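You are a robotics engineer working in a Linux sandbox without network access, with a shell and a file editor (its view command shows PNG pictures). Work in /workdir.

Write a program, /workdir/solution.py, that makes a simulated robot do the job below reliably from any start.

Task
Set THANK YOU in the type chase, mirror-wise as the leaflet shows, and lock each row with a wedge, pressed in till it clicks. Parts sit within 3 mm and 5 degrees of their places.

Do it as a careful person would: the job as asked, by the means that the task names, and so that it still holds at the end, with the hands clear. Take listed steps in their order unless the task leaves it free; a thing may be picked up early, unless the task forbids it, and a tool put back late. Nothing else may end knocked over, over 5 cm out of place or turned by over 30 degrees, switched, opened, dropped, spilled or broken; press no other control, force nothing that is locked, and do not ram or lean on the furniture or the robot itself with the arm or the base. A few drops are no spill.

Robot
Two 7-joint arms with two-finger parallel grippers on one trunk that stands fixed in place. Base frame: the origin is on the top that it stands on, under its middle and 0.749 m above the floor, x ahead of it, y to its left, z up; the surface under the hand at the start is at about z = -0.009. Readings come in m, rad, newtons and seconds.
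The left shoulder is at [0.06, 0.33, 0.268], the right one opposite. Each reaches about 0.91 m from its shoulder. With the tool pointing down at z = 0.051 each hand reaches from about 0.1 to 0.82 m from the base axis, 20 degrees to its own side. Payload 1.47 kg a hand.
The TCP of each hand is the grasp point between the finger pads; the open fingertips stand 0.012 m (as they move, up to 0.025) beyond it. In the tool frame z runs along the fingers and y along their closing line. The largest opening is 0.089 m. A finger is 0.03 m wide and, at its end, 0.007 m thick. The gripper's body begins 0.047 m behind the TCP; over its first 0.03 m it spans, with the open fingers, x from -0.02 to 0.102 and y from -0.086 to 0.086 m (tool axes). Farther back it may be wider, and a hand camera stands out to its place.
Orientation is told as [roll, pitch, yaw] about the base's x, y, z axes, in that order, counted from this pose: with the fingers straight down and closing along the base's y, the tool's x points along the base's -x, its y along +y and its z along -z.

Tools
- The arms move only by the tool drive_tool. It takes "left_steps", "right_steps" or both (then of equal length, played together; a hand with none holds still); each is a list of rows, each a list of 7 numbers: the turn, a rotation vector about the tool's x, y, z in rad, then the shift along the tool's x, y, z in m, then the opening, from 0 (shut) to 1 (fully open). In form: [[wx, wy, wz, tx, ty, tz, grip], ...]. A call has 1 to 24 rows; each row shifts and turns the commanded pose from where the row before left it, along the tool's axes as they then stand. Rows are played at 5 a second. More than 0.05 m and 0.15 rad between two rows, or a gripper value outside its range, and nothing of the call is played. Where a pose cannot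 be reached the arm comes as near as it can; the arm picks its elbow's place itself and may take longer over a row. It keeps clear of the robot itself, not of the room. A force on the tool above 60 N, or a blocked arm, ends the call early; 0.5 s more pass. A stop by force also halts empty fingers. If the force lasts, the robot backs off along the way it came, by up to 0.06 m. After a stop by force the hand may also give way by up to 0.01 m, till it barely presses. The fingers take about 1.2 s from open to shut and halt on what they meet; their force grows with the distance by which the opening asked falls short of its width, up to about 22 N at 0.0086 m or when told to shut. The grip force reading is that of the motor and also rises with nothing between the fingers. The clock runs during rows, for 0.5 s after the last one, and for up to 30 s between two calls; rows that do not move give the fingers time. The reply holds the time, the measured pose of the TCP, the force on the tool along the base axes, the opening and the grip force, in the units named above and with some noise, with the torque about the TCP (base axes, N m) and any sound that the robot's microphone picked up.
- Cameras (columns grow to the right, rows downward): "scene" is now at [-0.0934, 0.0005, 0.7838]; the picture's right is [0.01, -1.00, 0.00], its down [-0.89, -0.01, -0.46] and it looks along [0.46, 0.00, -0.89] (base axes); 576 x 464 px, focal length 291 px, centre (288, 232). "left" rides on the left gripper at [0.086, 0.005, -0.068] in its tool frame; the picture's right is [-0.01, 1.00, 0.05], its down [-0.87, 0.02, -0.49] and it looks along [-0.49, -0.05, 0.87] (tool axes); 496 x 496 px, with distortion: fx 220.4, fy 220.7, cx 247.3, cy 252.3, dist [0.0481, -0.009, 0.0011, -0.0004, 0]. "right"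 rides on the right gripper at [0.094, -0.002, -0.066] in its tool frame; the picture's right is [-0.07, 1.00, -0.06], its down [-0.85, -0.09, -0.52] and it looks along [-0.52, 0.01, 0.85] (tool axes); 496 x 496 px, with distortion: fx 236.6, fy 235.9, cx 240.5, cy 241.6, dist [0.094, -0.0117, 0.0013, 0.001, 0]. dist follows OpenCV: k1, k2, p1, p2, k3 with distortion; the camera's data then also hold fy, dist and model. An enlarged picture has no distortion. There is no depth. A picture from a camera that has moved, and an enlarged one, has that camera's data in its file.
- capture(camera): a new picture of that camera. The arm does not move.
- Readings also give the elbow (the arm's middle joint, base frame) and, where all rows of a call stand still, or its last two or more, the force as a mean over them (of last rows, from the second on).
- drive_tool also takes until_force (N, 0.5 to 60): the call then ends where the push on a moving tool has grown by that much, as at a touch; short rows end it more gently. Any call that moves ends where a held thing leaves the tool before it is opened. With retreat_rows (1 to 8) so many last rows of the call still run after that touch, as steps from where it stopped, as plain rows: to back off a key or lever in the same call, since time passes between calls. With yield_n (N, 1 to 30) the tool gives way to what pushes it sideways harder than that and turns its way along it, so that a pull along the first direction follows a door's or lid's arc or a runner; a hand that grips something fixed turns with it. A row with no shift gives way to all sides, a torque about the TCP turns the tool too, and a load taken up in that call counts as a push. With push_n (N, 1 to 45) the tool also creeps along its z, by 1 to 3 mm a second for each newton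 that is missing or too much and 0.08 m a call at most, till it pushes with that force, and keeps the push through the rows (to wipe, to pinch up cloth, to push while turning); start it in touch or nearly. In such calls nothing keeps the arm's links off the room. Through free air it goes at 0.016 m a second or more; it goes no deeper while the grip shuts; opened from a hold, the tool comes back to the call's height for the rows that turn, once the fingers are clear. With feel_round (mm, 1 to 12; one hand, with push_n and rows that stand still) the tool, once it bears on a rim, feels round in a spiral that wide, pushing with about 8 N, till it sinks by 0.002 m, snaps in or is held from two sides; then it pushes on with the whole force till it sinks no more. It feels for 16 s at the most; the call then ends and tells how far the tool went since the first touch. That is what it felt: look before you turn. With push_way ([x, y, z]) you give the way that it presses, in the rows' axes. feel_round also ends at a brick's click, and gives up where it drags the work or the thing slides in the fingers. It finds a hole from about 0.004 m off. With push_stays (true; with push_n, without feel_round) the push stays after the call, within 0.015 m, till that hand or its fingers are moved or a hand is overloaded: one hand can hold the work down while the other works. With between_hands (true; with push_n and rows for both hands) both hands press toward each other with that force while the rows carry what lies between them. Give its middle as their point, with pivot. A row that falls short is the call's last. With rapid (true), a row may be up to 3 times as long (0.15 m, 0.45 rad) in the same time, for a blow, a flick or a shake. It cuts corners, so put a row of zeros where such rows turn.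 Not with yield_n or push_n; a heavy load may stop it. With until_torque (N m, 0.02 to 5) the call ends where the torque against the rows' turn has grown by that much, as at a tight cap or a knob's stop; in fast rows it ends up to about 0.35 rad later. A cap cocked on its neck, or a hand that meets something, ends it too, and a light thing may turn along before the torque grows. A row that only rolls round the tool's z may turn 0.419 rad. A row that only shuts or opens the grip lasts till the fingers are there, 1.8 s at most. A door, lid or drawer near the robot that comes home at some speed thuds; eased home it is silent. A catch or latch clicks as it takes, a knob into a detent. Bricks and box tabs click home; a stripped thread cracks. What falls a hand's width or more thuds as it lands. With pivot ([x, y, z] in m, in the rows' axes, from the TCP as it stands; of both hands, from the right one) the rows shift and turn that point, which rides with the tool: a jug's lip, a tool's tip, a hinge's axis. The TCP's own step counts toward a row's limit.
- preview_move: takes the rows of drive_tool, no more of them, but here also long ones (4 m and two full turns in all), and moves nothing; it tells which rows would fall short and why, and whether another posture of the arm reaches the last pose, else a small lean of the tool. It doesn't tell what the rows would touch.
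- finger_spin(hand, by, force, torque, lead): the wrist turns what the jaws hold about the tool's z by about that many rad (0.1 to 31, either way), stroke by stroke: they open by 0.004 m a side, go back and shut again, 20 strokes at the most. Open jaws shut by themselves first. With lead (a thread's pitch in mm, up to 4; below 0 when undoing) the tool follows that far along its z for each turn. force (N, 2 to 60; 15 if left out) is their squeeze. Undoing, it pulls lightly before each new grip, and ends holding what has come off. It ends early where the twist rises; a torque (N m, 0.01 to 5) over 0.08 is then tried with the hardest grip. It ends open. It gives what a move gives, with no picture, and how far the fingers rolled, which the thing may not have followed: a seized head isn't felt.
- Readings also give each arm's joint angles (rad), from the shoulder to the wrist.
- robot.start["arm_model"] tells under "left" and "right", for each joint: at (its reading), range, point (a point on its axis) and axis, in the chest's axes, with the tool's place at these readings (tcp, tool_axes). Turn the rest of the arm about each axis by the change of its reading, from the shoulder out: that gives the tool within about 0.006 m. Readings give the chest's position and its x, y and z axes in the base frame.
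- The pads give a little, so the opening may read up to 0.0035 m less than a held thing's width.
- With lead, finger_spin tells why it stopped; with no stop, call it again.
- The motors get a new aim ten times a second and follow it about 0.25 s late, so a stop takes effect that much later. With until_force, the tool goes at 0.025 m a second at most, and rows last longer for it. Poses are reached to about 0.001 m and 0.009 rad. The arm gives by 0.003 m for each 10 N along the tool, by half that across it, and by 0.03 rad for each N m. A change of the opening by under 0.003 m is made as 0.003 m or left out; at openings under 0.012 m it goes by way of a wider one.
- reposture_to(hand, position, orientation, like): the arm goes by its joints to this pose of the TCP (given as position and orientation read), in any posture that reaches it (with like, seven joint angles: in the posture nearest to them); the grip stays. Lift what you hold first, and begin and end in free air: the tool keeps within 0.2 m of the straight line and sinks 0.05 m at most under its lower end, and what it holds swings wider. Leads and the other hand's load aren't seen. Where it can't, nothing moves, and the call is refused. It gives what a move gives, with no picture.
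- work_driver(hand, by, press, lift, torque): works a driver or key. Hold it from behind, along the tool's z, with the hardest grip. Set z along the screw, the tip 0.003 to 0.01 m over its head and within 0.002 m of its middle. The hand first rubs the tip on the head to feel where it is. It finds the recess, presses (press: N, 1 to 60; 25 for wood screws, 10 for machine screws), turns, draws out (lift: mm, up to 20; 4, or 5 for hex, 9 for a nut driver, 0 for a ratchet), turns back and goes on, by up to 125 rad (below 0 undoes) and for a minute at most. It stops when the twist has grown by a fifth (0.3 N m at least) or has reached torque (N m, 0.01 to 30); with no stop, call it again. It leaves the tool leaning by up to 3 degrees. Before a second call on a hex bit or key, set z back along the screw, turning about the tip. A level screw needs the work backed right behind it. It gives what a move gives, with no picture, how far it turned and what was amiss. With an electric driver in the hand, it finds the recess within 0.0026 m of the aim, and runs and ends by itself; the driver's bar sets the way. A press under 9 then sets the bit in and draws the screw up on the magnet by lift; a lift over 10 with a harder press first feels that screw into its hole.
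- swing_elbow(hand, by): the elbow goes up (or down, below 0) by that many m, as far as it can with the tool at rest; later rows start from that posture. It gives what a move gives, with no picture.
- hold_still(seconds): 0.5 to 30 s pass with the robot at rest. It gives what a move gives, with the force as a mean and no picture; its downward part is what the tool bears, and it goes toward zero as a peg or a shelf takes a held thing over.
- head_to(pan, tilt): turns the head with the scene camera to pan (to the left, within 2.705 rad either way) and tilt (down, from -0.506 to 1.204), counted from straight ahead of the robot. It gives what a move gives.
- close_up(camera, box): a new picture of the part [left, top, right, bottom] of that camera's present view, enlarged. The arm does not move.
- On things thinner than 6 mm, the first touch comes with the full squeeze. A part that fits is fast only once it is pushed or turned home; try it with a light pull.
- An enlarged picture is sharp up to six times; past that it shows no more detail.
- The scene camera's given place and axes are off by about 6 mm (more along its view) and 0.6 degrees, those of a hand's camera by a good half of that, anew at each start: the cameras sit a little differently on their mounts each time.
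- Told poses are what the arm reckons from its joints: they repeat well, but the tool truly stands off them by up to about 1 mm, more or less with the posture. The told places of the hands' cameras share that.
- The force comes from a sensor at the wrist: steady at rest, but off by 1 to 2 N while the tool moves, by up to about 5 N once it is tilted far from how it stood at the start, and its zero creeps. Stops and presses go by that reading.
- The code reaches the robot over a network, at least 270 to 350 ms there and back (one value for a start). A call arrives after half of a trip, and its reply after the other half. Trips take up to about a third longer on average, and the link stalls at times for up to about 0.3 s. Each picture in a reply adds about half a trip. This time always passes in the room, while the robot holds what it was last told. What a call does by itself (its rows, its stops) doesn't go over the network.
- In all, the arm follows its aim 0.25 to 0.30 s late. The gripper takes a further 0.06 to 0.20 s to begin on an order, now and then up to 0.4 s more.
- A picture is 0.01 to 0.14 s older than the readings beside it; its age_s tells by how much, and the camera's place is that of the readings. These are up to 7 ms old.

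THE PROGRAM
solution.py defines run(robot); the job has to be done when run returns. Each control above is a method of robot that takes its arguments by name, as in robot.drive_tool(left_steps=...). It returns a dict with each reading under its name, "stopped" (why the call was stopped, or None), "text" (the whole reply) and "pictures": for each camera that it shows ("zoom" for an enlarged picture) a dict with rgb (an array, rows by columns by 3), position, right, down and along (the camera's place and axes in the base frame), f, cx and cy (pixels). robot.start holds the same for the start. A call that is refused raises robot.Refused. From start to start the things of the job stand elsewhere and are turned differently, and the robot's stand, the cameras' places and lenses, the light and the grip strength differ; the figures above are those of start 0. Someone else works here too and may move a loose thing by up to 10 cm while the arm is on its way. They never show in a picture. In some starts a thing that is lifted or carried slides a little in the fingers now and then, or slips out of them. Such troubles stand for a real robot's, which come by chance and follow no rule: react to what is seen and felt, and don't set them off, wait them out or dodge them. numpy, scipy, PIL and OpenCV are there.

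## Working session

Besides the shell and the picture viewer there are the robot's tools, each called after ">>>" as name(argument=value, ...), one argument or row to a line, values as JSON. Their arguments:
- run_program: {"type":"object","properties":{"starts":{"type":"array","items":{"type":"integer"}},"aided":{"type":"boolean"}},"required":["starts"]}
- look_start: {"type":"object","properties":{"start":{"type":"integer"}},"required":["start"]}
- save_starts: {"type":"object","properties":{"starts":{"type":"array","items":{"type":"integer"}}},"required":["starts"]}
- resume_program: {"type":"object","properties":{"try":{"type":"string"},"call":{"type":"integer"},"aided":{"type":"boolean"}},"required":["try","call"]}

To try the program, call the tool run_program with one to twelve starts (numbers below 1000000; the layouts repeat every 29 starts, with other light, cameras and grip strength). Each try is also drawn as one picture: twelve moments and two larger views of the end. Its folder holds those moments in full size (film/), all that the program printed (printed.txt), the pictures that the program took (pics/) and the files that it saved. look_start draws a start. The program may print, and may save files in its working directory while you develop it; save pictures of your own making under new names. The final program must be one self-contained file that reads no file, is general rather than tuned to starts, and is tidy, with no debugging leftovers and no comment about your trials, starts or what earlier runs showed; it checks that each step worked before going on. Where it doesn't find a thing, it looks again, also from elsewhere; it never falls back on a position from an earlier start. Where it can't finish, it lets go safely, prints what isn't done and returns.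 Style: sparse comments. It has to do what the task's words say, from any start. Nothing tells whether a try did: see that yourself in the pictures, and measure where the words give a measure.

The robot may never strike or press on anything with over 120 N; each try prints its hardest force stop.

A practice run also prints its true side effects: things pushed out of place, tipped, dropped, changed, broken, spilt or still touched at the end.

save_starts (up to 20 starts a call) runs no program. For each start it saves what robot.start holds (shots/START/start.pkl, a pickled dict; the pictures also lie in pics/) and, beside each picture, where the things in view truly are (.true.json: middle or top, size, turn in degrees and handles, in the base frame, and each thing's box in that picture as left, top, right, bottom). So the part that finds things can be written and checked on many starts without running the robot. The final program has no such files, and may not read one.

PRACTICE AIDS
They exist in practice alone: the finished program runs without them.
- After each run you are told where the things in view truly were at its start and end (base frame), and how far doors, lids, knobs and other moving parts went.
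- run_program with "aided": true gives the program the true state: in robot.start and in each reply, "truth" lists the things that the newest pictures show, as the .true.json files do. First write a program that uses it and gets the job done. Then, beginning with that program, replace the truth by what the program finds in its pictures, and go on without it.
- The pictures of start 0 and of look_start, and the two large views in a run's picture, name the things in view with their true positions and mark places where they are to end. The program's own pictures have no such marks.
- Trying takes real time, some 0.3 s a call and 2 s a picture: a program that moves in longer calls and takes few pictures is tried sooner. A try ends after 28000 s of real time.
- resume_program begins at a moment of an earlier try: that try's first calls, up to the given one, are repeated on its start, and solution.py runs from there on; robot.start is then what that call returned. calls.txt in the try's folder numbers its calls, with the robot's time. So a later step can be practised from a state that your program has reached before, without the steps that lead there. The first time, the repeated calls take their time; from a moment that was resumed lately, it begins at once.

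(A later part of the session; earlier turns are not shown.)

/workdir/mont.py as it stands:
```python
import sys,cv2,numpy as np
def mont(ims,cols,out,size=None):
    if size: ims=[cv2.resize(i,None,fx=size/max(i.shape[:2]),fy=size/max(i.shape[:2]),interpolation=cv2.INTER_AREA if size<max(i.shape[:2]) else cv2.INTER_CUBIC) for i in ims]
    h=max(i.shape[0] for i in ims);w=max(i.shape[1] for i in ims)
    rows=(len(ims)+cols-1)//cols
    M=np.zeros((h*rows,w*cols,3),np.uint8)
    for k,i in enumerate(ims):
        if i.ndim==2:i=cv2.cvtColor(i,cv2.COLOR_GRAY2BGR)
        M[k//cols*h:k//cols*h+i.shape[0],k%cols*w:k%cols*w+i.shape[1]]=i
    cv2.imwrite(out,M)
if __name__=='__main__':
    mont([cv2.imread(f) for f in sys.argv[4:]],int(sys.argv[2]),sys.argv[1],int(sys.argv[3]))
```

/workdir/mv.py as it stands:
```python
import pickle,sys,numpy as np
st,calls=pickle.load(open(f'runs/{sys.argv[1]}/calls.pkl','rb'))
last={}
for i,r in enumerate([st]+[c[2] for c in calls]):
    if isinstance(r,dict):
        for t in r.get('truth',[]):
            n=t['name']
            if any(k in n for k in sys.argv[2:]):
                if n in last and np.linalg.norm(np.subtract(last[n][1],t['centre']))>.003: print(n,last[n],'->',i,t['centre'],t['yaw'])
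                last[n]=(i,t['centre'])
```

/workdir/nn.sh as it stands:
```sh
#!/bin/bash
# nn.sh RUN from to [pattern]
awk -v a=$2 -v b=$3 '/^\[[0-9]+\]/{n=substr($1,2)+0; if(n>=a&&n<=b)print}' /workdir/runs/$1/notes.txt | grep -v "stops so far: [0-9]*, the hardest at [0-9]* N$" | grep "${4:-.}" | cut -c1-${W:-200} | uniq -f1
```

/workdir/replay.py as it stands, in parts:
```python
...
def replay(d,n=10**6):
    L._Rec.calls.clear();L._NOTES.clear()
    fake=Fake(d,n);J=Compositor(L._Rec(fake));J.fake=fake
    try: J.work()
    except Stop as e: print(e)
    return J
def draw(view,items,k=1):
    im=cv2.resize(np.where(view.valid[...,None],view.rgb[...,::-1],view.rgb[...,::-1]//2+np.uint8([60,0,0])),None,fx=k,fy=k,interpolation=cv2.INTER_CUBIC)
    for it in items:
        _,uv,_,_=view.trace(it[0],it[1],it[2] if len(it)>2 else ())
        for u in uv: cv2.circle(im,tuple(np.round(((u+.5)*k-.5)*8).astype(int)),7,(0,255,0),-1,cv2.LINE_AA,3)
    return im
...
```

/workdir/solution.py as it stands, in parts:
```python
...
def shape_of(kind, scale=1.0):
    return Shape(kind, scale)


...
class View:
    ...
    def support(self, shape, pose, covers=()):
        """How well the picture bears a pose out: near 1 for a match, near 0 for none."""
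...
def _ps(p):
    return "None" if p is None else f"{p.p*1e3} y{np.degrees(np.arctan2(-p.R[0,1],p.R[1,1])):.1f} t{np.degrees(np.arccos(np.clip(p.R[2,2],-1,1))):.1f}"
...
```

```bash
cd /workdir && W=170 ./nn.sh 020_start41 340 473 | head -80; python3 mv.py 020_start41 chase; python3 mv.py 020_start34 chase;  python3 mv.py 020_start30 chase
```

```text
[341] gripped 36.00 35.83 [-1.3  0.2  0.2] [ 0.21  0.16 -0.11]
[345] held [0.18 0.02 0.75] -0.00 0.93
[346] chase [ 294.93 -120.23   17.  ] y115.6 t0.0 0.93
[348] entry 0 True [-0.22 -0.64  0.68] [0.92 1.22 0.8 ]
[349] pushed [0.57 0.08 0.68] [-1.7  0.3  1.2] False
[352] chase [ 294.9  -120.2    17.01] y115.6 t0.0 0.95
[352] check wedge 1 [ 0.27 -0.43  1.24] [-0.   -0.   -0.01] 0.93
[356] chase [ 294.83 -120.44   17.29] y115.9 t0.0 0.93
[358] press touch [ 0.32 -0.54  1.52] [-0.8  0.4  0.3] 0.29
[359] pressed 16.00 [ 0.52 -0.84  1.32] [-1.8  1.7 16. ] False
[360] pressed 30.00 [ 0.52 -0.94  1.12] [-1.2  1.  30.4] False
[361] drive_tool 685.90 heard: snap
[361] pressed 45.00 [ 0.12 -0.74  0.12] [-0.4 -0.6 44.5] True
[365] chase [ 292.08 -115.88   17.33] y116.1 t0.0 0.91
[365] check wedge 1 [ 0.11 -0.3   0.  ] [-0.    0.   -0.02] 0.83
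[368] chase [ 291.55 -115.79   16.94] y115.7 t0.0 0.96
[368] check T 1 [0.36 0.62 0.  ] [ 0.   -0.   -0.58] 0.00
[368] check H 1 [-0.18 -0.12  0.  ] [-0.   -0.   -0.16] 0.83
[368] check A 1 [0.22 0.54 0.  ] [ 0.   -0.   -0.41] 0.82
[368] check N 1 [-0.15 -0.68  0.  ] [ 0.    0.   -0.09] 0.82
[368] check K 1 [-0.6   0.39  0.  ] [0.   0.   1.07] 0.86
[368] check wedge 1 [-0.09  0.25  0.  ] [0.   0.   0.03] 0.82
[370] chase [ 291.99 -115.99   16.66] y115.8 t0.0 0.93
[370] check T 2 [-0.56  0.18 -0.52] [-0.96 -0.2   0.24] 0.88
[372] chase [ 291.9  -115.99   16.9 ] y115.8 t0.0 0.95
[372] check Y 1 [-0.11 -0.03  0.  ] [ 0.   -0.    0.09] 0.87
[372] check O 1 [ 0.16 -0.32  0.  ] [-0.   0.  -0.1] 0.88
[372] check U 1 [-0.06 -0.18 -0.  ] [-0.   -0.   -1.97] 0.89
[372] check wedge 1 [-0.63 -0.2   0.  ] [ 0.   -0.   -1.57] 0.00
[374] chase [ 291.43 -115.53   16.78] y115.8 t0.0 0.95
[374] check wedge 2 [-0.07 -0.33  0.41] [-0.57 -0.48 -0.23] 0.43
[376] chase [ 291.89 -115.21   16.58] y115.8 t0.0 0.94
[376] check wedge 3 [-0.03 -0.09  0.21] [ 0.24  0.41 -0.  ] 0.56
[376]   refit wedge [ 337.95 -142.07   16.25] y116.0 t1.1 0.83 moved [ 0.19  0.42 -0.33]
[376] TROUBLE the wedge of YOU is not in its place
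[376] MOVE wedge right set 0.25 pick 0.25 lean 0.00 -> [ 337.76 -142.49   16.58] y115.8 t0.0
[379]   refit wedge [ 338.42 -143.78   14.67] y115.2 t12.4 0.65 moved [ 0.47 -1.71 -1.58]
[381]   refit wedge [ 336.56 -141.56   15.09] y115.3 t1.2 0.90 moved [-1.86  2.22  0.42]
[387]    options [('wedge', 76.67, 0.87), ('wedge', 110.31, 0.89), ('wedge', 110.02, 0.89), ('wedge', 76.47, 0.87), ('wedge', 110.21, 0.89), ('wedge', 110.03, 0.89), ('we
[387]    options [('wedge', 110.21, 0.89), ('wedge', -13.06, 0.47), ('wedge', -13.06, 0.47), ('wedge', 110.21, 0.89)]
[387]   examined wedge [ 338.06 -142.98   17.66] y116.1 t1.9 [0. 0. 1.] 0.89 [0.08 0.5 ]
[387] MOVE wedge right set 0.24 pick 0.24 lean 0.00 -> [ 337.76 -142.49   16.58] y115.8 t0.0
[390]   refit wedge [ 338.63 -142.84   16.79] y117.1 t2.9 0.95 moved [ 0.57  0.14 -0.87]
[393] gripped 36.00 35.83 [-3.6 -0.5  1.2] [-0.61 -0.09 -0.97]
[394] drive_tool 740.60 heard: pop
[397] held [-0.7   0.01  0.02] 0.00 0.91
[398] chase [ 291.92 -116.46   17.18] y115.6 t0.0 0.93
[400] entry 0 True [ 0.16 -0.35  0.69] [0.69 1.22 0.7 ]
[401] pushed [0.25 0.3  0.69] [-1.9  0.4  1. ] False
[404] chase [ 291.66 -115.86   17.09] y115.7 t0.0 0.96
[404] check wedge 1 [-0.2  -0.47  0.7 ] [ 0.   -0.   -0.99] 0.94
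[408] chase [ 291.36 -115.92   17.33] y115.9 t0.0 0.92
[410] press touch [ 0.26 -0.42  1.58] [-0.8  0.1  1. ] 0.29
[411] pressed 16.00 [ 0.46 -0.92  1.38] [-1.6  1.4 16.4] False
[412] pressed 30.00 [ 0.66 -1.12  1.08] [-0.8  0.6 29.3] False
[413] drive_tool 778.70 heard: snap
[413] pressed 45.00 [ 0.36 -0.52  0.08] [ 0.1 -1.3 43.5] True
[417] chase [ 290.77 -114.97   17.07] y116.1 t0.0 0.76
[417] check wedge 1 [ 1.05 -0.38  0.  ] [-0.    0.    0.62] 0.41
[420] chase [ 288.71 -111.37   16.79] y115.8 t0.0 0.95
[420] check wedge 2 [-0.13 -0.15  0.35] [-0.01  0.12 -0.13] 0.59
[422] chase [ 289.21 -111.3    17.07] y115.8 t0.0 0.96
[422] check wedge 3 [-0.08 -0.17  0.23] [-0.05  0.1  -0.12] 0.70
[424] chase [ 288.96 -111.62   16.62] y115.8 t0.0 0.96
[424] check T 1 [-0.49  0.1   0.  ] [ 0.   -0.   -0.15] 0.89
[424] check H 1 [0.7  0.35 0.  ] [-0.   -0.   -0.03] 0.93
[424] check A 1 [-0.51  0.1   0.  ] [ 0.   -0.   -0.03] 0.91
[424] check N 1 [ 0.58 -0.39 -0.  ] [-0.    0.   -0.63] 0.91
[424] check K 1 [-1.57  0.2  -0.  ] [-0.  -0.   0.7] 0.86
[424] check wedge 1 [-0.67  0.1  -0.  ] [-0.    0.    0.14] 0.00
[426] chase [ 288.58 -111.56   17.13] y115.9 t0.0 0.94
[426] check wedge 2 [-0.14 -0.02  0.4 ] [ 0.22 -0.15 -0.05] 0.42
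[428] chase [ 289.   -110.94   16.19] y115.9 t0.0 0.96
[428] check wedge 3 [-0.18  0.1   0.38] [0.53 0.8  0.  ] 0.56
[428]   refit wedge [ 296.51 -193.51   15.99] y116.1 t1.0 0.85 moved [ 0.06  0.3  -0.2 ]
[428] TROUBLE the wedge of THANK is not in its place
[428] MOVE wedge right set 0.34 pick 0.28 lean 0.00 -> [ 296.44 -193.81   16.19] y115.9 t0.0
[431]   refit wedge [ 295.14 -192.48   14.43] y116.6 t1.3 0.88 moved [-1.37  1.03 -1.56]
[434] gripped 36.00 35.83 [-0.4  1.   1.2] [ 0.55 -0.31  0.2 ]
[435] drive_tool 814.40 heard: pop
type chase (221, [0.297, -0.124, 0.008]) -> 222 [0.295, -0.12, 0.008] 116.0
type chase (361, [0.295, -0.12, 0.008]) -> 362 [0.292, -0.115, 0.008] 116.0
type chase (413, [0.292, -0.115, 0.008]) -> 414 [0.289, -0.111, 0.008] 116.0
type chase (454, [0.289, -0.112, 0.008]) -> 455 [0.287, -0.106, 0.008] 115.0
type chase (248, [0.373, -0.052, 0.002]) -> 249 [0.365, -0.056, 0.002] -160.0
type chase (356, [0.366, -0.057, 0.002]) -> 357 [0.362, -0.052, 0.002] -159.0
type chase (491, [0.255, 0.046, 0.0]) -> 492 [0.253, 0.049, 0.0] 134.0
```

```bash
cd /workdir && python3 cc.py 020_start34 244-251 | cut -c1-250; W=170 ./nn.sh 020_start35 0 110 | head -60; grep -A6 hand_eye runs/020_start35/notes.txt | head -40
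```

```text
244 drive right 8 rows [-0.1  0.  35.3] g0 f4.0 -> [454.7 -51.2  59.3] F [0.0, -0.1, 0.0] w0.0
245 drive right 8 rows [-0.1  0.  19. ] g0 f4.0 -> [454.7 -51.   46. ] F [-0.3, -0.2, 0.4] w0.0 STOP
246 drive right 14 rows [0. 0. 0.] g0 fNone -> [454.9 -50.7  45.8] F [-2.0, -0.5, 16.1] w0.0
247 drive right 14 rows [0. 0. 0.] g0 fNone -> [455.3 -50.5  45.3] F [-1.5, -0.6, 31.3] w0.0
248 drive right 14 rows [0. 0. 0.] g0 fNone -> [454.5 -51.   44.7] F [-0.7, -0.7, 44.6] w0.0
249 drive right 4 rows [  0.    0.3 -25. ] g0 fNone -> [446.4 -56.9  44.9] F [3.4, 1.6, 5.5] w0.0
250 drive right 3 rows [  2.    9.4 -49.7] g0 fNone -> [452.1 -53.1  89.6] F [-0.2, 0.0, 0.0] w0.0
251 drive right 2 rows [0. 0. 0.] g50 fNone -> [451.8 -53.4  89.4] F [-0.1, -0.4, -0.2] w50.0
[0] outline [452.02  57.    -5.  ] y-90.5 t0.0 0.54
[0] outline [214.45 351.56  -5.  ] y-88.6 t0.0 0.32
[0] outline [ 200.6 -629.    -5. ] y-88.4 t0.0 0.29
[10] outline [452.  57.  -5.] y-90.5 t0.0 0.55
[10] outline [212.8  354.32  -5.  ] y-89.5 t0.0 0.27
[10] outline [ 199.66 -630.04   -5.  ] y-87.5 t0.0 0.19
[10] chase [340.83 -57.56  11.  ] y93.3 t0.0 209.76 0.92
[12] chase [336.08 -61.73  10.51] y93.4 t0.0 0.92
[12] outline [447.    53.    -5.94] y-90.5 t0.0 0.53
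[12] outline [206.93 352.32  -5.94] y-90.5 t0.0 0.27
[12] outline [ 200.18 -633.01   -5.94] y-88.2 t0.0 0.20
[14] chase [337.05 -61.8   11.67] y93.4 t0.0 0.90
[16] chase [336.03 -60.55  12.82] y93.5 t0.0 0.86
[18] chase [338.62 -58.45  12.01] y93.3 t0.0 0.77
[20] chase [340.19 -58.66  11.99] y93.6 t0.0 0.91
[22] chase [335.49 -59.3   11.49] y93.6 t0.0 0.93
[25] felt 12.31 seen 11.49
[27] hand_eye [-1.67  0.04 -4.54  3.13 -3.43 -8.69] 213.70 [337.51 -59.8 ] 12.31 
[27] TROUBLE the sightings of the chase do not agree
[36] outline [452.    58.    -5.94] y-90.7 t0.0 0.53
[36] outline [213.96 354.7   -5.94] y-89.8 t0.0 0.27
[36] outline [ 200.71 -622.     -5.94] y-90.7 t0.0 0.18
[36] chase [340.83 -57.57  11.  ] y93.3 t0.0 209.75 0.92
[38] chase [336.31 -61.72  10.59] y93.4 t0.0 0.92
[38] outline [448.    53.    -5.86] y-90.2 t0.0 0.53
[38] outline [206.76 352.36  -5.86] y-90.5 t0.0 0.27
[38] outline [ 199.93 -633.01   -5.86] y-88.2 t0.0 0.20
[40] chase [336.87 -61.81  11.47] y93.4 t0.0 0.90
[42] chase [335.93 -60.3   11.52] y93.6 t0.0 0.84
[44] chase [338.51 -58.49  11.94] y93.3 t0.0 0.79
[46] chase [340.24 -58.54  12.05] y93.6 t0.0 0.91
[48] chase [335.41 -59.23  11.49] y93.7 t0.0 0.93
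[51] felt 12.21 seen 11.49
[53] hand_eye [-0.95  0.53  1.17  4.07 -5.14 -4.8 ] 207.36 [338.   -58.55] 12.21 
[53] TROUBLE the sightings of the chase do not agree
[62] outline [452.    57.    -5.86] y-90.7 t0.0 0.54
[62] outline [212.97 354.71  -5.86] y-89.8 t0.0 0.27
[62] outline [ 200.71 -622.     -5.86] y-90.7 t0.0 0.18
[62] chase [340.82 -57.57  11.  ] y93.3 t0.0 209.77 0.92
[64] chase [335.94 -61.81  10.61] y93.4 t0.0 0.92
[64] outline [447.    53.    -5.84] y-90.5 t0.0 0.53
[64] outline [206.93 352.32  -5.84] y-90.5 t0.0 0.27
[64] outline [ 200.18 -633.01   -5.84] y-88.4 t0.0 0.20
[66] chase [336.93 -61.65  11.69] y93.4 t0.0 0.90
[68] chase [335.63 -60.28  11.51] y93.6 t0.0 0.84
[70] chase [338.53 -58.49  11.82] y93.3 t0.0 0.79
[72] chase [340.3  -58.52  11.77] y93.6 t0.0 0.92
[74] chase [335.49 -59.42  11.41] y93.7 t0.0 0.93
[77] felt 12.51 seen 11.41
[79] hand_eye [-1.14  0.6  -0.55  3.6  -5.01 -6.8 ] 208.77 [337.93 -58.7 ] 12.51 
[79] TROUBLE the sightings of the chase do not agree
[88] outline [453.    57.    -5.84] y-90.5 t0.0 0.54
[88] outline [214.8  354.31  -5.84] y-89.5 t0.0 0.27
[88] outline [ 200.08 -630.01   -5.84] y-87.7 t0.0 0.20
[88] chase [340.83 -57.56  11.  ] y93.3 t0.0 209.77 0.92
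[90] chase [336.13 -61.74  10.81] y93.4 t0.0 0.92
[90] outline [447.    54.    -5.65] y-90.7 t0.0 0.53
[90] outline [206.57 352.91  -5.65] y-90.5 t0.0 0.27
[90] outline [ 200.45 -633.01   -5.65] y-88.2 t0.0 0.20
[92] chase [336.77 -61.73  11.53] y93.4 t0.0 0.90
[27] hand_eye [-1.67  0.04 -4.54  3.13 -3.43 -8.69] 213.70 [337.51 -59.8 ] 12.31 
 [[-0.1  -0.12 -5.61 -0.74  0.    0.11]
 [ 1.39 -0.34  0.38  2.7  -0.52 -0.39]
 [-0.59 -0.36  3.89 -1.19  5.34 -0.15]
 [ 0.77  0.27  0.16 -0.17 -0.63  0.16]
 [-1.59  3.79 -2.1  -0.77  0.17  0.25]]
[27] TROUBLE the sightings of the chase do not agree
--
[53] hand_eye [-0.95  0.53  1.17  4.07 -5.14 -4.8 ] 207.36 [338.   -58.55] 12.21 
 [[ 0.38  0.06 -0.35 -1.19 -0.1   0.12]
 [-0.19 -5.87  1.42  3.85 -2.95 -0.81]
 [-0.13 -7.5  -0.28 -0.55 -0.46 -0.02]
 [ 0.36 -0.02  0.33  0.05 -1.06  0.28]
 [-0.4   0.77 -0.5  -1.11  0.21  0.26]]
[53] TROUBLE the sightings of the chase do not agree
--
[79] hand_eye [-1.14  0.6  -0.55  3.6  -5.01 -6.8 ] 208.77 [337.93 -58.7 ] 12.51 
 [[ 0.49  0.28 -0.6  -0.79  0.1  -0.05]
 [-0.52 -5.13  1.66  3.65 -2.46 -0.96]
 [ 0.08 -6.84  0.1  -0.29  0.25  0.36]
 [ 0.32 -0.05  0.11 -0.09 -1.18  0.16]
 [-0.38  0.56 -0.5  -0.83  0.2   0.23]]
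[79] TROUBLE the sightings of the chase do not agree
--
[105] hand_eye [ -2.85   0.42  -2.02   1.83   2.87 -16.93] 210.72 [337.86 -59.77] 12.61 
 [[ 0.22  0.47 -2.94 -0.74  0.12  0.07]
 [-0.15 -0.9   1.9   4.33 -3.2  -1.14]
 [-0.05 -0.77 -0.01 -0.54  0.94  0.13]
 [ 1.87  0.26  0.65 -0.34 -1.29  0.22]
 [-1.43  3.04 -1.1  -0.72  0.51  0.33]]
[108] chase [339.84 -53.79  12.91] y93.4 t0.0 0.88
--
[121] hand_eye [4.39 2.79 1.28 4.72 2.41 1.39] 210.72 [338.08 -58.39] 12.71 
 [[ 0.24 -1.74 -1.18 -0.09  0.34 -0.13]
 [ 0.12 -0.01  0.42 -0.97 -0.32  0.04]
 [ 0.3   0.45 -1.08 -0.35 -0.82  0.19]
 [-1.26  0.08  1.64 -0.47 -0.06 -0.09]
 [ 0.1   0.27  0.33 -0.68  0.16 -0.  ]]
[121] outline [450.    57.    -3.82] y-90.5 t0.0 0.50
```

```bash
cd /workdir && cat dv.py devlib.py pp.py replay.py
```

```text
import pickle,glob,sys,time
from lib import *
from mont import mont
np.set_printoptions(precision=2,suppress=True,linewidth=170)
def load(f): return pickle.load(open(f if f.endswith('pkl') else f'/workdir/runs/{f}/log.pkl','rb'))
def V(l):
    c=l['pic'];return View(c['rgb'],camera_pose(c),c['f'],(c['cx']-.5,c['cy']-.5))
def draw(view,items,k=1,img=None):
    im=cv2.resize(view.rgb[...,::-1],None,fx=k,fy=k,interpolation=cv2.INTER_CUBIC) if img is None else img
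    for it in items:
        sh,pose=it[:2]
        _,uv,_,_=view.trace(sh,pose,it[3] if len(it)>3 else ())
        for u in uv: cv2.circle(im,tuple(np.round(((u+.5)*k-.5)*8).astype(int)),5,(0,255,0),-1,cv2.LINE_AA,3)
        if len(it)>2 and it[2]: cv2.putText(im,it[2],tuple(np.clip(view.project(pose.p)*k+[-20,-25],12,np.array(im.shape[1::-1])-40).astype(int)),0,.5,(255,255,0),1,cv2.LINE_AA)
    return im
def tilt(p): return np.degrees(np.arccos(np.clip(p.R[2,2],-1,1)))
import json
def truth(s):
    T={}
    for f in glob.glob(f'/workdir/shots/{s}/pics/*.true.json'):
        for t in json.load(open(f))['things']: T[t['name'],tuple(t['centre'])]=t
    return list(T.values())
"""Sets THANK YOU mirror-wise in the type chase and locks each row with a wedge."""
import collections
import contextlib
import functools
import itertools

import cv2
import numpy as np
from scipy import ndimage
from scipy.optimize import least_squares
from scipy.spatial.transform import Rotation

MM = 0.001
EX, EY, EZ = np.eye(3)
DOWN = np.diag([-1.0, 1.0, -1.0])
SIDE = {"left": 1, "right": -1}
OTHER = {"left": "right", "right": "left"}


class Trouble(Exception):
    """A step did not work out; the caller looks again and retries."""


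class Unreachable(Trouble):
    """No hand gets to a place."""


# ---------------------------------------------------------------- geometry

def rot(w):
    return cv2.Rodrigues(np.asarray(w, float))[0]


def rotvec(R):
    return Rotation.from_matrix(R).as_rotvec()


def unit(v):
    v = np.asarray(v, float)
    return v / (np.linalg.norm(v, axis=-1, keepdims=True) + 1e-12)


def wrap(a):
    return (a + np.pi) % (2 * np.pi) - np.pi


def swing(a, b):
    """The shortest rotation vector that takes direction a to direction b."""
    axis = np.cross(a, b)
    return unit(axis) * np.arctan2(np.linalg.norm(axis), np.dot(a, b))


class Pose:
    def __init__(self, p=(0, 0, 0), R=np.eye(3)):
        self.p, self.R = np.array(p, float), np.array(R, float)

    def __mul__(self, other):
        return Pose(self(other.p), self.R @ other.R)

    def __call__(self, points):
        return np.asarray(points, float) @ self.R.T + self.p

    def local(self, points):
        return (np.asarray(points, float) - self.p) @ self.R

    def inv(self):
        return Pose(-self.p @ self.R, self.R.T)

    def moved(self, shift=(0, 0, 0), turn=(0, 0, 0)):
        return Pose(self.p + shift, rot(turn) @ self.R)

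    def turned_about(self, point, turn):
        return Pose(point + rot(turn) @ (self.p - point), rot(turn) @ self.R)

    @property
    def yaw(self):
        return np.arctan2(self.R[1, 0], self.R[0, 0])


def alike(a, b, shift, turn):
    return np.linalg.norm(a.p - b.p) < shift and np.trace(a.R.T @ b.R) > 1 + 2 * np.cos(turn)


class Box:
    def __init__(self, pose, half):
        self.pose, self.half = pose, np.array(half, float)

    def distance(self, points):
        d = np.abs(self.pose.local(points)) - self.half
        return np.linalg.norm(np.maximum(d, 0), axis=-1) + np.minimum(d.max(-1), 0)

    def corners(self):
        return self.pose(np.array(list(itertools.product((-1, 1), repeat=3))) * self.half)

    def hides(self, points, eye):
        start = self.pose.local(points)
        ray = self.pose.local(eye) - start + 1e-12
        a, b = (-self.half - start) / ray, (self.half - start) / ray
        enter, leave = np.minimum(a, b).max(-1), np.maximum(a, b).min(-1)
        return (enter < leave) & (leave > 0) & (enter < 1)


# ---------------------------------------------------------------- the things (mm, before scaling)

ROWS = ("THANK", "YOU")
WEDGE = "wedge"
WIDTH = dict(T=26, H=27.5, A=32, N=29, K=30.5, Y=33.5, O=25, U=24, wedge=14)
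LENGTH, BODY, RELIEF, BEVEL = 34.0, 20.5, 2.9, 0.15
WEDGE_HEIGHT, TAPER_HEIGHT, TAPER_FOOT = 20.0, 7.4, 9.0
CHASE = (204.0, 128.0, 16.0)
SLOTS = ((-81.25, 80.47, 27.95), (-49.65, 48.75, -27.95))  # left end, right end, middle line
SLOT_WIDTH, SLOT_DEPTH = 35.0, 10.0
EITHER_WAY = ("H", "N", "O", WEDGE)


def mirrored(half):
    return half + [(-x, y) for x, y in half[::-1] if x]


def arc(radius, y, start, end):
    return [(radius * np.cos(a), y + radius * np.sin(a)) for a in np.radians(np.linspace(start, end, 10))]


# Outlines with the raised face on their left.
GLYPHS = {
    "T": [mirrored([(3.1, -15), (3.1, 8.8), (11.5, 8.8), (11.5, 15)])],
    "H": [mirrored([(6.05, -3.1), (6.05, -15), (12.25, -15), (12.25, 15), (6.05, 15), (6.05, 3.1)])],
    "A": [mirrored([(5.9, -9.1), (8, -15), (14.5, -15), (4, 15)]), [(0, 7.6), (3.7, -3), (-3.7, -3)]],
    "N": [[(-13, 15), (-13, -15), (-5.6, -15), (6.8, 5), (6.8, -15), (13, -15), (13, 15), (5.6, 15), (-6.8, -5),
           (-6.8, 15)]],
    "K": [[(-13.75, 15), (-0.9, 3.1), (-13.75, -15), (-6.1, -15), (3.7, -1.2), (7.55, -4.7), (7.55, -15),
           (13.75, -15), (13.75, 15), (7.55, 15), (7.55, 3.6), (-4.8, 15)]],
    "Y": [mirrored([(3.1, -15), (3.1, -2.2), (15.25, 15), (7.6, 15), (0, 4.4)])],
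    "O": [arc(11, 4, 0, 180) + arc(11, -4, 180, 360), arc(4.8, 4, 180, 0) + arc(4.8, -4, 360, 180)],
    "U": [[(-10.5, 15)] + arc(10.5, -4.5, 180, 360) + [(10.5, 15), (4.6, 15)] + arc(4.5, -4.3, 360, 180)
          + [(-4.6, 15)]],
}


def sides(ring):
    ring = np.array(ring, float)
    return zip(ring, np.roll(ring, -1, axis=0))


@functools.cache
def glyph_mask(letter):
    mask = np.zeros((200, 200), np.uint8)
    return cv2.fillPoly(mask, [np.round((np.array(r) * 4 + 100) * 16).astype(np.int32) for r in GLYPHS[letter]],
                        1, shift=4)


def on_glyph(letter, xy):
    i = np.clip(np.round(xy * 4 + 100), 0, 199).astype(int)
    return glyph_mask(letter)[i[..., 1], i[..., 0]] > 0


class Shape:
    """Points along a thing's edges, with the faces that must be turned to a camera for each to show."""

    def __init__(self, kind, scale):
        self.kind, self.scale, self.edges = kind, scale, []
        self.spacing = 2.5 if kind == "chase" else 1.3
        if kind == "chase":
            self.build_chase()
        elif kind == WEDGE:
            w, h = WIDTH[kind] / 2, WEDGE_HEIGHT / 2
            self.prism(mirrored([(TAPER_FOOT / 2, -h), (w, TAPER_HEIGHT - h), (w, h)]))
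            self.half = np.array([w, LENGTH / 2, h]) * scale * MM
        else:
            self.build_block()
        points, self.along, self.face1, self.face2, self.lighter, both = map(np.array, zip(*self.edges))
        self.points, self.both = points * scale * MM, both.astype(bool)

    def edge(self, a, b, face1, face2, lighter=(0, 0, 0), both=False):
        a, b = np.array(a, float), np.array(b, float)
        n = max(1, round(np.linalg.norm(b - a) / self.spacing))
        self.edges += [(a + (b - a) * (i + 0.5) / n, unit(b - a), face1, face2, lighter, both) for i in range(n)]

    def prism(self, section):
        ring = [(x - BEVEL * np.sign(x), 0, z - BEVEL * np.sign(z)) for x, z in section]
        normals = [np.cross(EY, unit(b - a)) for a, b in sides(ring)]
        end = EY * (LENGTH / 2 - BEVEL)
        for i, (a, b) in enumerate(sides(ring)):
            self.edge(a + end, b + end, normals[i], EY)
            self.edge(a - end, b - end, normals[i], -EY)
            if normals[i] @ normals[i - 1] < 0.9:
                self.edge(a - end, a + end, normals[i], normals[i - 1])
            else:
                self.edge(a - end, a + end, normals[i], -normals[i - 1], both=True)
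                self.edge(a - end, a + end, -normals[i], normals[i - 1], both=True)

    def build_block(self):
        w, h = WIDTH[self.kind] / 2, (BODY + RELIEF) / 2
        self.half = np.array([w, LENGTH / 2, h]) * self.scale * MM
        self.prism(mirrored([(w, -h), (w, h - RELIEF)]))
        for ring in GLYPHS[self.kind]:
            for a, b in sides([(x, y, h) for x, y in ring]):
                out = np.cross(unit(b - a), EZ)
                self.edge(a, b, EZ, -out, out, True)
                self.edge(a - RELIEF * EZ, b - RELIEF * EZ, EZ, out, out, True)

    def build_chase(self):
        x, y = CHASE[0] / 2, CHASE[1] / 2
        for a, b in sides([(-x, -y, 0), (x, -y, 0), (x, y, 0), (-x, y, 0)]):
            self.edge(a, b, EZ, EZ)
        for left, right, middle in SLOTS:
            low, high = middle - SLOT_WIDTH / 2, middle + SLOT_WIDTH / 2
            for a, b in sides([(left, low, 0), (right, low, 0), (right, high, 0), (left, high, 0)]):
                inward = np.cross(EZ, unit(b - a))
                self.edge(a, b, EZ, -inward, inward, True)
                self.edge(a, b, EZ, inward - 0.15 * EZ, -inward, True)
                self.edge(a - SLOT_DEPTH * EZ, b - SLOT_DEPTH * EZ, EZ, inward, inward, True)

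    def visible(self, pose, eye, covers=()):
        ray = pose.local(eye) - self.points
        a, b = (ray * self.face1).sum(1) > 0, (ray * self.face2).sum(1) > 0
        seen = np.where(self.both, a & b, a | b)
        if self.kind in GLYPHS:
            rise = (self.half[2] - self.points[:, 2]) / np.maximum(ray[:, 2], 1e-6)
            for share in (0.5, 1.0):
                xy = (self.points + ray * rise[:, None] * share + self.lighter * 0.4 * MM)[:, :2]
                seen &= ~((rise > 1e-6) & on_glyph(self.kind, xy / (self.scale * MM)))
        world = pose(self.points)
        for box in covers:
            seen &= ~box.hides(world, eye)
        return seen


@functools.cache
def shape_of(kind, scale=1.0):
    return Shape(kind, scale)


# ---------------------------------------------------------------- pictures

OPPONENT = np.array([[1 / 3, 1, 0.5], [1 / 3, -1, 0.5], [1 / 3, 0, -1]], np.float32)


def camera_pose(picture):
    u, _, v = np.linalg.svd(np.stack([picture[k] for k in ("right", "down", "along")], 1))
    return Pose(picture["position"], u @ v)


def sample(image, uv):
    flat = np.ascontiguousarray(uv, np.float32).reshape(len(uv), -1, 2)
    out = cv2.remap(image, flat, None, cv2.INTER_LINEAR, borderMode=cv2.BORDER_REPLICATE)
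    return out.reshape(uv.shape[:-1] + image.shape[2:])


class View:
    """A picture without distortion, and where it was taken from."""

    def __init__(self, rgb, pose, f, centre, valid=None):
        self.rgb, self.pose, self.f, self.centre = rgb, pose, f, np.array(centre, float)
        self.valid = np.ones(rgb.shape[:2], bool) if valid is None else valid
        self.log = np.log(rgb.astype(np.float32) + 12)
        self.cache = {}

    def project(self, points):
        d = self.pose.local(points)
        return d[..., :2] / np.maximum(d[..., 2:], 1e-3) * self.f + self.centre

    def rays(self, uv):
        xy = (np.asarray(uv, float) - self.centre) / self.f
        return np.concatenate([xy, np.ones_like(xy[..., :1])], -1) @ self.pose.R.T

    def ground(self, uv, z):
        ray = self.rays(uv)
        return self.pose.p + ray * (z - self.pose.p[2]) / ray[..., 2:]

    def pixel(self, point):
        return max(self.pose.local(point)[2], 0.02) / self.f

    def shows(self, uv, margin=3):
        size = np.array(self.rgb.shape[1::-1])
        i = np.clip(uv, 0, size - 1).astype(int)
        return ((uv >= margin) & (uv < size - 1 - margin)).all(-1) & self.valid[i[..., 1], i[..., 0]]

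    def smooth(self, sigma):
        sigma = max(0.8, round(sigma * 2) / 2)
        if sigma not in self.cache:
            self.cache[sigma] = cv2.GaussianBlur(self.log @ OPPONENT, (0, 0), sigma)
        return self.cache[sigma]

    def edges(self, sigma):
        """Edge direction as (cos 2a, sin 2a), fading to zero where there is only grain."""
        key = ("edges", round(sigma * 2))
        if key not in self.cache:
            gx, gy = (cv2.Scharr(self.smooth(sigma), -1, *d) / 32 for d in ((1, 0), (0, 1)))
            xx, yy, xy = (gx * gx).sum(-1), (gy * gy).sum(-1), (gx * gy).sum(-1)
            floor = max(5 * np.percentile((xx + yy)[self.valid][::7], 40), (0.018 / max(sigma, 0.8)) ** 2)
            self.cache[key] = np.dstack([xx - yy, 2 * xy]) / (xx + yy + np.float32(floor))[..., None]
        return self.cache[key]

    def trace(self, shape, pose, covers=()):
        """The shown edge points: in the room, in the picture, their normals there, and their lighter side."""
        points = pose(shape.points)
        uv = self.project(points)
        keep = shape.visible(pose, self.pose.p, covers) & self.shows(uv)
        points, uv = points[keep], uv[keep]
        normal = unit(self.project(points + shape.along[keep] @ pose.R.T * 1e-4) - uv)[:, ::-1] * (1, -1)
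        lighter = self.project(points + shape.lighter[keep] @ pose.R.T * 1e-4) - uv
        return points, uv, normal, np.sign(np.round((lighter * normal).sum(1), 9))

    def measure(self, shape, pose, reach, covers=()):
        """Searches across each edge point for the picture's edge. Offsets are in pixels."""
        points, uv, normal, lighter = self.trace(shape, pose, covers)
        if len(points) < 12:
            return None
        step = max(0.5, reach / self.pixel(points.mean(0)) / 7)
        k = np.arange(-9, 10)
        profile = sample(self.smooth(step * 0.7), uv[:, None] + normal[:, None] * (k * step)[:, None])
        slope = profile[:, 2:] - profile[:, :-2]
        strength = np.linalg.norm(slope, axis=-1)
        signed = slope @ np.float32([1, 0, 0] if shape.kind == "chase" else [0.7, 0.4, 0.8]) * lighter[:, None]
        strength = np.where(lighter[:, None] == 0, strength, np.maximum(signed, 0))
        inner = strength[:, 1:-1]
        peaks = inner * (inner >= strength[:, :-2]) * (inner >= strength[:, 2:])
        best = (np.sqrt(peaks) * np.exp(-0.5 * (k[2:-2] / 6) ** 2)).argmax(1)
        rows = np.arange(len(best))
        a, b, c = (strength[rows, best + i] for i in range(3))
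        offset = (k[2:-2][best] + np.clip(0.5 * (a - c) / (a - 2 * b + c - 1e-9), -1, 1)) * step
        peak = peaks[rows, best]
        return points, uv, normal, offset, peak ** 2 / (peak ** 2 + 0.04 ** 2), step

    def gradient(self, points, normal):
        """How the picture of each point moves along its normal as the point moves."""
        d = self.pose.local(points)
        g = np.column_stack([normal, -(normal * d[:, :2]).sum(1) / d[:, 2]]) * self.f / d[:, 2:]
        return g @ self.pose.R.T

    def support(self, shape, pose, covers=()):
        """How well the picture bears a pose out: near 1 for a match, near 0 for none."""
        points, uv, normal, _ = self.trace(shape, pose, covers)
        if len(points) < 25:
            return 0.0
        sigma = float(np.clip(0.2 * MM / self.pixel(points.mean(0)), 0.8, 1.5))
        field = sample(self.edges(sigma), uv[:, None] + normal[:, None] * sigma * np.array([[-1], [0], [1]]))
< truncated lines 361-1772 >
...e("MOVE", part.kind, move.pick.arm.name, "set" if move.place else "put", move.cost, "pick", move.pick.cost, "lean", np.degrees(np.arccos(min(1, -move.pick.reach.hover.R[2, 2]))), "->", _ps(move.rest))  #D
        if self.take(part, move.pick):
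            return self.set_part(move) if move.place else self.put_down(move)

    def find(self, kind):
        self.survey()
        for points, least in ((BEHIND_ARMS, 0.7), (ALL_OVER, 0.5)):
            self.search(points, [kind], least)
        if kind in self.missing():
            raise Trouble(f"the {kind} was not found")

    def confirm(self, part):
        self.check_round(part, self.visit(part.pose.p, 0.19, 0.085)[1])
        if not part.sure:
            self.room.parts.remove(part)
            self.examine(part.pose)

    def take(self, part, pick):
        """Picks a part up. Gives False if a last look calls for another plan."""
        arm, planned = pick.arm, part.pose
        self.grip(arm, pick.opening)
        self.go(arm, pick.reach)
        self.check_round(part, self.look(arm, part.pose.p, 0.06))
        if not (part.sure and alike(planned, part.pose, 0.005, 0.12)):
            return False
        if not self.planner.reach(arm, part, part.pose, pick.grasp, pick.opening, pick.in_row):
            self.planner.failures.append(self.attempt)
            return False
        pose, tool = part.pose, part.pose * pick.grasp
        way = way_out(tool, pose)
        if self.approach(arm, tool.moved(way * 0.025)) or self.touch(arm, tool):
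            note("early touch", (arm.pose.p - tool.p) * 1e3, arm.force)  #D
            if finger_overlap(part, pose.inv() * arm.pose) < 5 * MM or arm.pose.p[2] - tool.p[2] > 0.007:
                self.planner.felt.append(under_fingers(arm.pose, pick.opening))
                raise Trouble(f"the fingers met something on the way to the {part.kind}")
            self.drive(arm, arm.aim.moved(way * MM))
        self.grip(arm, 0)
        closing = pick.grasp.R[:, 1]
        note("gripped", arm.width * 1e3, 2e3 * part.extent(closing), arm.force, (arm.pose.p - tool.p) * 1e3)  #D
        if not -4.5 * MM < arm.width - 2 * part.extent(closing) < 1.5 * MM:
            self.grip(arm, pick.opening)
            raise Trouble(f"the fingers did not close on the {part.kind}")
        offset = pose.local(arm.pose.p)
        arm.part, arm.grasp = part, Pose(offset - closing * (offset @ closing), pick.grasp.R)
        self.origin = Move(0, part, pick, pose, pick.reach, None)
        if self.touch(arm, arm.aim.moved(way * 0.012), 15.0):
            self.let_go(arm, pick.opening, pick.reach.hover)
            raise Trouble(f"the {part.kind} is stuck")
        self.drive(arm, tool.moved(way * HOVER), 0.012)
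        return True

    def see_held(self, arm):
        """Measures how the part sits in the fingers."""
        part = arm.part
        view = self.look(arm, part.pose.p, 0.04, masked=False)
        view.pose = arm.pose.inv() * view.pose
        covers = finger_boxes(Pose(), 2 * part.extent(np.round(arm.grasp.R[:, 1])))
        sliding, turning = (dict(freedom=np.array([0.006, 0.002, 0.006, 1e-4, turn, 1e-4]), covers=covers)
                            for turn in (1e-4, 0.3))
        held = arm.grasp.inv()
        pose, support = refine(part.shape, held, [view], **turning)
        if support < 0.78:
            slid = [held.moved((x, 0, z), EY * a) for x in (-0.004, 0, 0.004) for z in (-0.003, 0, 0.003, 0.006)
                    for a in (-0.25, 0, 0.25)]
            pose, _ = best_fit(part.shape, [pose] + slid, [view], reach=3.5 * MM, **turning)
            pose, support = refine(part.shape, pose, [view], **turning)
        if alike(pose, held, 1, 0.05):
            pose, _ = refine(part.shape, Pose(pose.p, held.R), [view], **sliding)
        note("held", (pose.p - held.p) * 1e3, np.degrees(rotvec(pose.R @ held.R.T)[1]), support)  #D
        if support > 0.5:
            arm.grasp = pose.inv()
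            part.pose = arm.pose * pose
        return support > 0.5

    def let_go(self, arm, opening, hover):
        part, arm.part = arm.part, None
        self.grip(arm, opening)
        self.drive(arm, arm.aim.moved(way_out(arm.pose, part.pose) * (hover.p[2] - arm.pose.p[2])), 0.015)

    def put_down(self, move):
        arm, part = move.pick.arm, move.part
        self.go(arm, move.reach)
        self.see_held(arm)
        tool = move.rest * arm.grasp
        if not alike(tool, move.rest * move.pick.grasp, 0.02, 0.12):
            tool = move.rest * move.pick.grasp
        if not self.approach(arm, tool.moved(EZ * 0.025)):
            self.touch(arm, tool.moved(-EZ * 0.02), 3.0)
        note("put", (arm.pose.p - tool.p) * 1e3, arm.force)  #D
        turned = upper_face(self.origin.rest) @ upper_face(move.rest) < 1
        part.carries, part.examined = 0 if turned else part.carries + 1, False
        part.pose = Pose((*part.pose.p[:2], move.rest.p[2]), move.rest.R)
        self.let_go(arm, move.pick.opening, move.reach.hover)

    def set_part(self, move):
        arm, part, place, room = move.pick.arm, move.part, move.place, self.room
        seat = room.chase.inv() * move.rest
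        self.go(arm, move.reach)
        place.clicks_before = self.clicks
        for nudge in (0, 0, 0.5, -0.5, 0, 0.9, -0.9, 0.3, -0.3, 1.4, -1.4):
            if nudge == 0:
                if not self.see_held(arm):
                    raise Trouble(f"the {part.kind} is not seen in the fingers")
                self.sight_chase(arm, [seat])
            tool = room.chase * seat * arm.grasp
            if placed(tool, finger_balls(0.034))[:, 2].min() < room.chase.p[2] + 0.3 * MM:
                raise Trouble(f"the {part.kind} sits badly in the fingers")
            entry = tool.moved(room.chase.R @ (0 if part.kind == WEDGE else -4, nudge, 0) * MM)
            blocked = self.approach(arm, entry.moved(EZ * (0.025 if arm.pose.p[2] > tool.p[2] + 0.03 else 0.013)))
            blocked = blocked or self.touch(arm, entry.moved(-EZ * 0.004))
            note("entry", nudge, blocked, room.chase.R.T @ (arm.pose.p - entry.p) * 1e3, room.chase.R.T @ arm.force)  #D
            if arm.pose.p[2] - tool.p[2] < (0.008 if part.kind == WEDGE else 0.003):
                break
            self.drive(arm, arm.aim.moved(EZ * 0.004))
        else:
            raise Trouble(f"the {part.kind} does not go into its slot")
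        if part.kind == WEDGE:
            self.drive(arm, arm.aim.moved(-EZ * 0.02), 0.0015, until_force=10.0)
            place.clicked = self.clicks > place.clicks_before
            note("pushed", (arm.pose.p - tool.p) * 1e3, arm.force, place.clicked)  #D
        else:
            goal = arm.aim.moved(room.chase.R @ (4.5, 0, 0.6) * MM)
            for _ in range(3):
                if not self.touch(arm, goal, 3.0) or (goal.p - arm.pose.p) @ room.chase.R[:, 0] < 1.2 * MM:
                    break
            note("slid", room.chase.R.T @ (arm.pose.p - tool.p) * 1e3, room.chase.R.T @ arm.force)  #D
        self.let_go(arm, 2 * part.extent(EY) + 0.006, move.reach.hover)
        place.part, part.seat = part, seat
        self.check_set([place], arm)
        if place.index == len(ROWS[place.row]) - 1:
            self.check_set(self.filled(place.row))

    def press(self, place):
        """Presses a wedge home with the fingertips."""
        room, part = self.room, place.part
        seat = room.chase * place.seat(room.scale)
        tools = [seat * Pose((part.extent(EX) - FINGER - 0.0025, 0, part.extent(EZ) + fingertip(0)), turn.R @ DOWN)
                 for turn in (Pose(), HALF_TURN)]
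        best = cheapest(Pick(reach.cost + 0.2 * np.abs(reach.q - arm.q).max(), arm, seat.inv() * tool, 0, reach, True)
                        for arm in self.arms.values() for tool in tools
                        if (reach := self.planner.posture(arm, tool, tool.moved(EZ * 0.05), 0.03)))
        if best is None:
            raise Trouble("no hand reaches the wedge")
        arm = best.arm
        self.go(arm, best.reach)
        self.grip(arm, 0)
        self.sight_chase(arm, [part.seat])
        tool = room.chase * place.seat(room.scale) * best.grasp
        touched = self.approach(arm, tool.moved(EZ * 0.015)) or self.touch(arm, tool.moved(-EZ * 0.004))
        note("press touch", (arm.pose.p - tool.p) * 1e3, arm.force)  #D
        if touched and arm.pose.p[2] - tool.p[2] < 0.009:
            for force in (18.0, 32.0, 46.0, 55.0):
                self.drive(arm, arm.aim.moved(-EZ * 0.03), 0.0015, until_force=force)
                place.clicked = self.clicks > place.clicks_before
                note("pressed", force, (arm.pose.p - tool.p) * 1e3, place.clicked)  #D
                if place.clicked:
                    break
        self.drive(arm, tool.moved(EZ * 0.05))
        self.grip(arm, 0.05)
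        self.check_set([place], arm)
        if not place.clicked:
            place.vacate()
            raise Trouble(f"{place} did not click")

    def filled(self, row):
        return [place for place in self.places if place.row == row and place.part is not None]

    def sight_chase(self, arm, seats):
        view = self.look(arm, self.room.chase(np.mean([seat.p for seat in seats], 0) * (0.8, 0.5, 0)), 0.1)
        self.fit_chase(view)
        return view

    def sits(self, place, views):
        """One view tells little of height and tilt, so it only tests whether the part may be down in its place."""
        part, wanted = place.part, self.room.chase * place.part.seat
        loose_wedge = part.kind == WEDGE and not place.clicked
        freedom = FREE if len(views) > 1 else FLAT if loose_wedge else SLIDING
        covers = [box for box in self.covers(part) if box.distance(wanted.p) < 0.04]
        pose, support = refine(part.shape, wanted, views, freedom=freedom, covers=covers)
        off = wanted.local(pose.p) * (1, 1, 0.25 if loose_wedge else 0.8)
        note("check", part.kind, len(views), wanted.local(pose.p) * 1e3, np.degrees(rotvec(wanted.R.T @ pose.R)), support)  #D
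        locked = self.filled(place.row)[-1].clicked
        return support > 0.62 and np.linalg.norm(off) < (2.8 if locked else 2.2) * MM and alike(wanted, pose, 1, 0.085)

    def check_set(self, places, arm=None):
        """Makes sure that the parts of these places sit in them; in doubt it looks from other sides too."""
        room, views = self.room, []
        for _ in range(3):
            if views or arm is None:
                arm, _ = self.visit(np.mean([room.chase(place.part.seat.p) for place in places], 0), 0.2, None, views)
            before = room.chase
            view = self.sight_chase(arm, [place.part.seat for place in places])
            for earlier in views:
                earlier.pose = room.chase * before.inv() * earlier.pose
            views.append(view)
            places = [place for place in places if not self.sits(place, views)]
            if not places:
                return
        row = self.filled(places[0].row)
        for place in places if row[-1].clicked else row[row.index(places[0]):]:
            place.part.lost = not self.refit(place.part, view)
            place.vacate()
        raise Trouble(f"{places[0]} is not in its place")

    def finish(self):
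        for step in (self.recover, lambda: self.park(*self.arms.values())):
            try:
                step()
            except Trouble as trouble:
                print(f"While clearing the hands: {trouble}.")
        undone = [str(place) for place in self.places if not place.done]
        print("Not done: " + ", ".join(undone) + "." if undone else "THANK YOU is set and both rows are locked.")


def run(robot):
    compositor = Compositor(robot)
    compositor.work()
    compositor.finish()


import pickle as _pk, time as _time, traceback as _tb
np.set_printoptions(precision=2, suppress=True, linewidth=170)
_NOTES = []
def note(*a):
    _NOTES.append(f"[{len(_Rec.calls)}] " + " ".join(f"{x:.2f}" if isinstance(x, (float, np.floating)) else str(x) for x in a))
def _ps(p):
    return "None" if p is None else f"{p.p*1e3} y{np.degrees(np.arctan2(-p.R[0,1],p.R[1,1])):.1f} t{np.degrees(np.arccos(np.clip(p.R[2,2],-1,1))):.1f}"
class _Rec:
    calls = []
    def __init__(s, robot): s._r = robot; s.start = robot.start; s.Refused = robot.Refused
    def __getattr__(s, name):
        def f(**k):
            try: r = getattr(s._r, name)(**k)
            except s.Refused as e:
                _Rec.calls.append((name, k, str(e))); note("REFUSED", name, e); raise
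            _Rec.calls.append((name, k, r))
            std = ("left_", "right_", "clock", "chest", "head", "left joints", "right joints")
            extra = [l for l in r["text"].splitlines() if not l.startswith(std)] if "clock" in r else []
            extra = [l for l in extra if "as much as was asked" not in l and not l.startswith(("stops so far", "hardest press"))]
            if extra: note(name, r["clock"], " | ".join(extra)[:230])
            return r
        return f
def _dump(robot):
    _pk.dump((robot.start, _Rec.calls), open("calls.pkl", "wb"))
    open("notes.txt", "w").write("\n".join(_NOTES) + "\n")
import pickle,sys
from mont import mont
st,calls=pickle.load(open(f'/workdir/runs/{sys.argv[1]}/calls.pkl','rb'))
mont([list(calls[int(i)-1][2]['pictures'].values())[0]['rgb'][...,::-1] for i in sys.argv[2:]],min(3,len(sys.argv)-2),'/workdir/v1.png',480)
"""python3 replay.py RUN_DIR [stop_at] : replays the recorded replies; import for J=replay(dir, n)"""
import sys,pickle,subprocess,builtins,numpy as np
subprocess.run('cd /workdir; cat src/*.py dev/log.py > devlib.py',shell=True)
sys.path.insert(0,'/workdir')
import devlib as L
from devlib import *
from mont import mont
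class Stop(BaseException): pass
class Fake:
    class Refused(Exception): pass
    def __init__(s,d,n):
        s.start,s.calls=pickle.load(open(f'/workdir/runs/{d}/calls.pkl','rb'));s.i=0;s.n=min(n,len(s.calls))
    def __getattr__(s,name):
        def f(**k):
            if s.i>=s.n: raise Stop('end')
            nm,kk,r=s.calls[s.i]
            if nm!=name: raise Stop(f'diverged at {s.i}: {name} vs recorded {nm}')
            s.i+=1
            if isinstance(r,str): raise s.Refused(r)
            return r
        return f
def replay(d,n=10**6):
    L._Rec.calls.clear();L._NOTES.clear()
    fake=Fake(d,n);J=Compositor(L._Rec(fake));J.fake=fake
    try: J.work()
    except Stop as e: print(e)
    return J
def draw(view,items,k=1):
    im=cv2.resize(np.where(view.valid[...,None],view.rgb[...,::-1],view.rgb[...,::-1]//2+np.uint8([60,0,0])),None,fx=k,fy=k,interpolation=cv2.INTER_CUBIC)
    for it in items:
        _,uv,_,_=view.trace(it[0],it[1],it[2] if len(it)>2 else ())
        for u in uv: cv2.circle(im,tuple(np.round(((u+.5)*k-.5)*8).astype(int)),7,(0,255,0),-1,cv2.LINE_AA,3)
    return im
if __name__=='__main__':
    replay(sys.argv[1],*map(int,sys.argv[2:3]));print('\n'.join(L._NOTES[-int((sys.argv[3:] or [40])[0]):]))
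```

```bash
cd /workdir; cat > t9.py <<'EOF'
from replay import *
rec=[]
_h=L.hand_eye
def h(views,fits,scale,*a):
    rec.append((views,fits,scale,a)); return _h(views,fits,scale,*a)
L.hand_eye=h
J=replay('020_start35',28)
views,fits,scale,a=rec[0]
sh=shape_of('chase',scale)
print([t for t in J.fake.start['truth'] if t['name']=='type chase'],scale*204)
for v,f in zip(views,fits): print(L._ps(f),v.support(sh,f))
mont([draw(v,[(sh,f)],1) for v,f in zip(views,fits)][:5],3,'/workdir/v1.png',640)
EOF
python3 t9.py
```

```text
end
[{'name': 'type chase', 'centre': [0.338, -0.058, 0.004], 'size': [0.208, 0.131, 0.016], 'yaw': 93.0, 'tilt': 0, 'foot_top_z': [-0.004, 0.012]}] 209.76378187020464
[336.76 -61.43  11.23] y93.6 t0.6 0.900691783332096
[335.93 -60.    11.76] y93.5 t0.7 0.8608664775404505
[336.48 -58.55  14.72] y93.6 t0.9 0.8132375377307378
[340.06 -58.8   11.58] y93.6 t0.6 0.8975142994757087
[335.47 -59.2   11.37] y93.6 t0.6 0.9454651185056168
```

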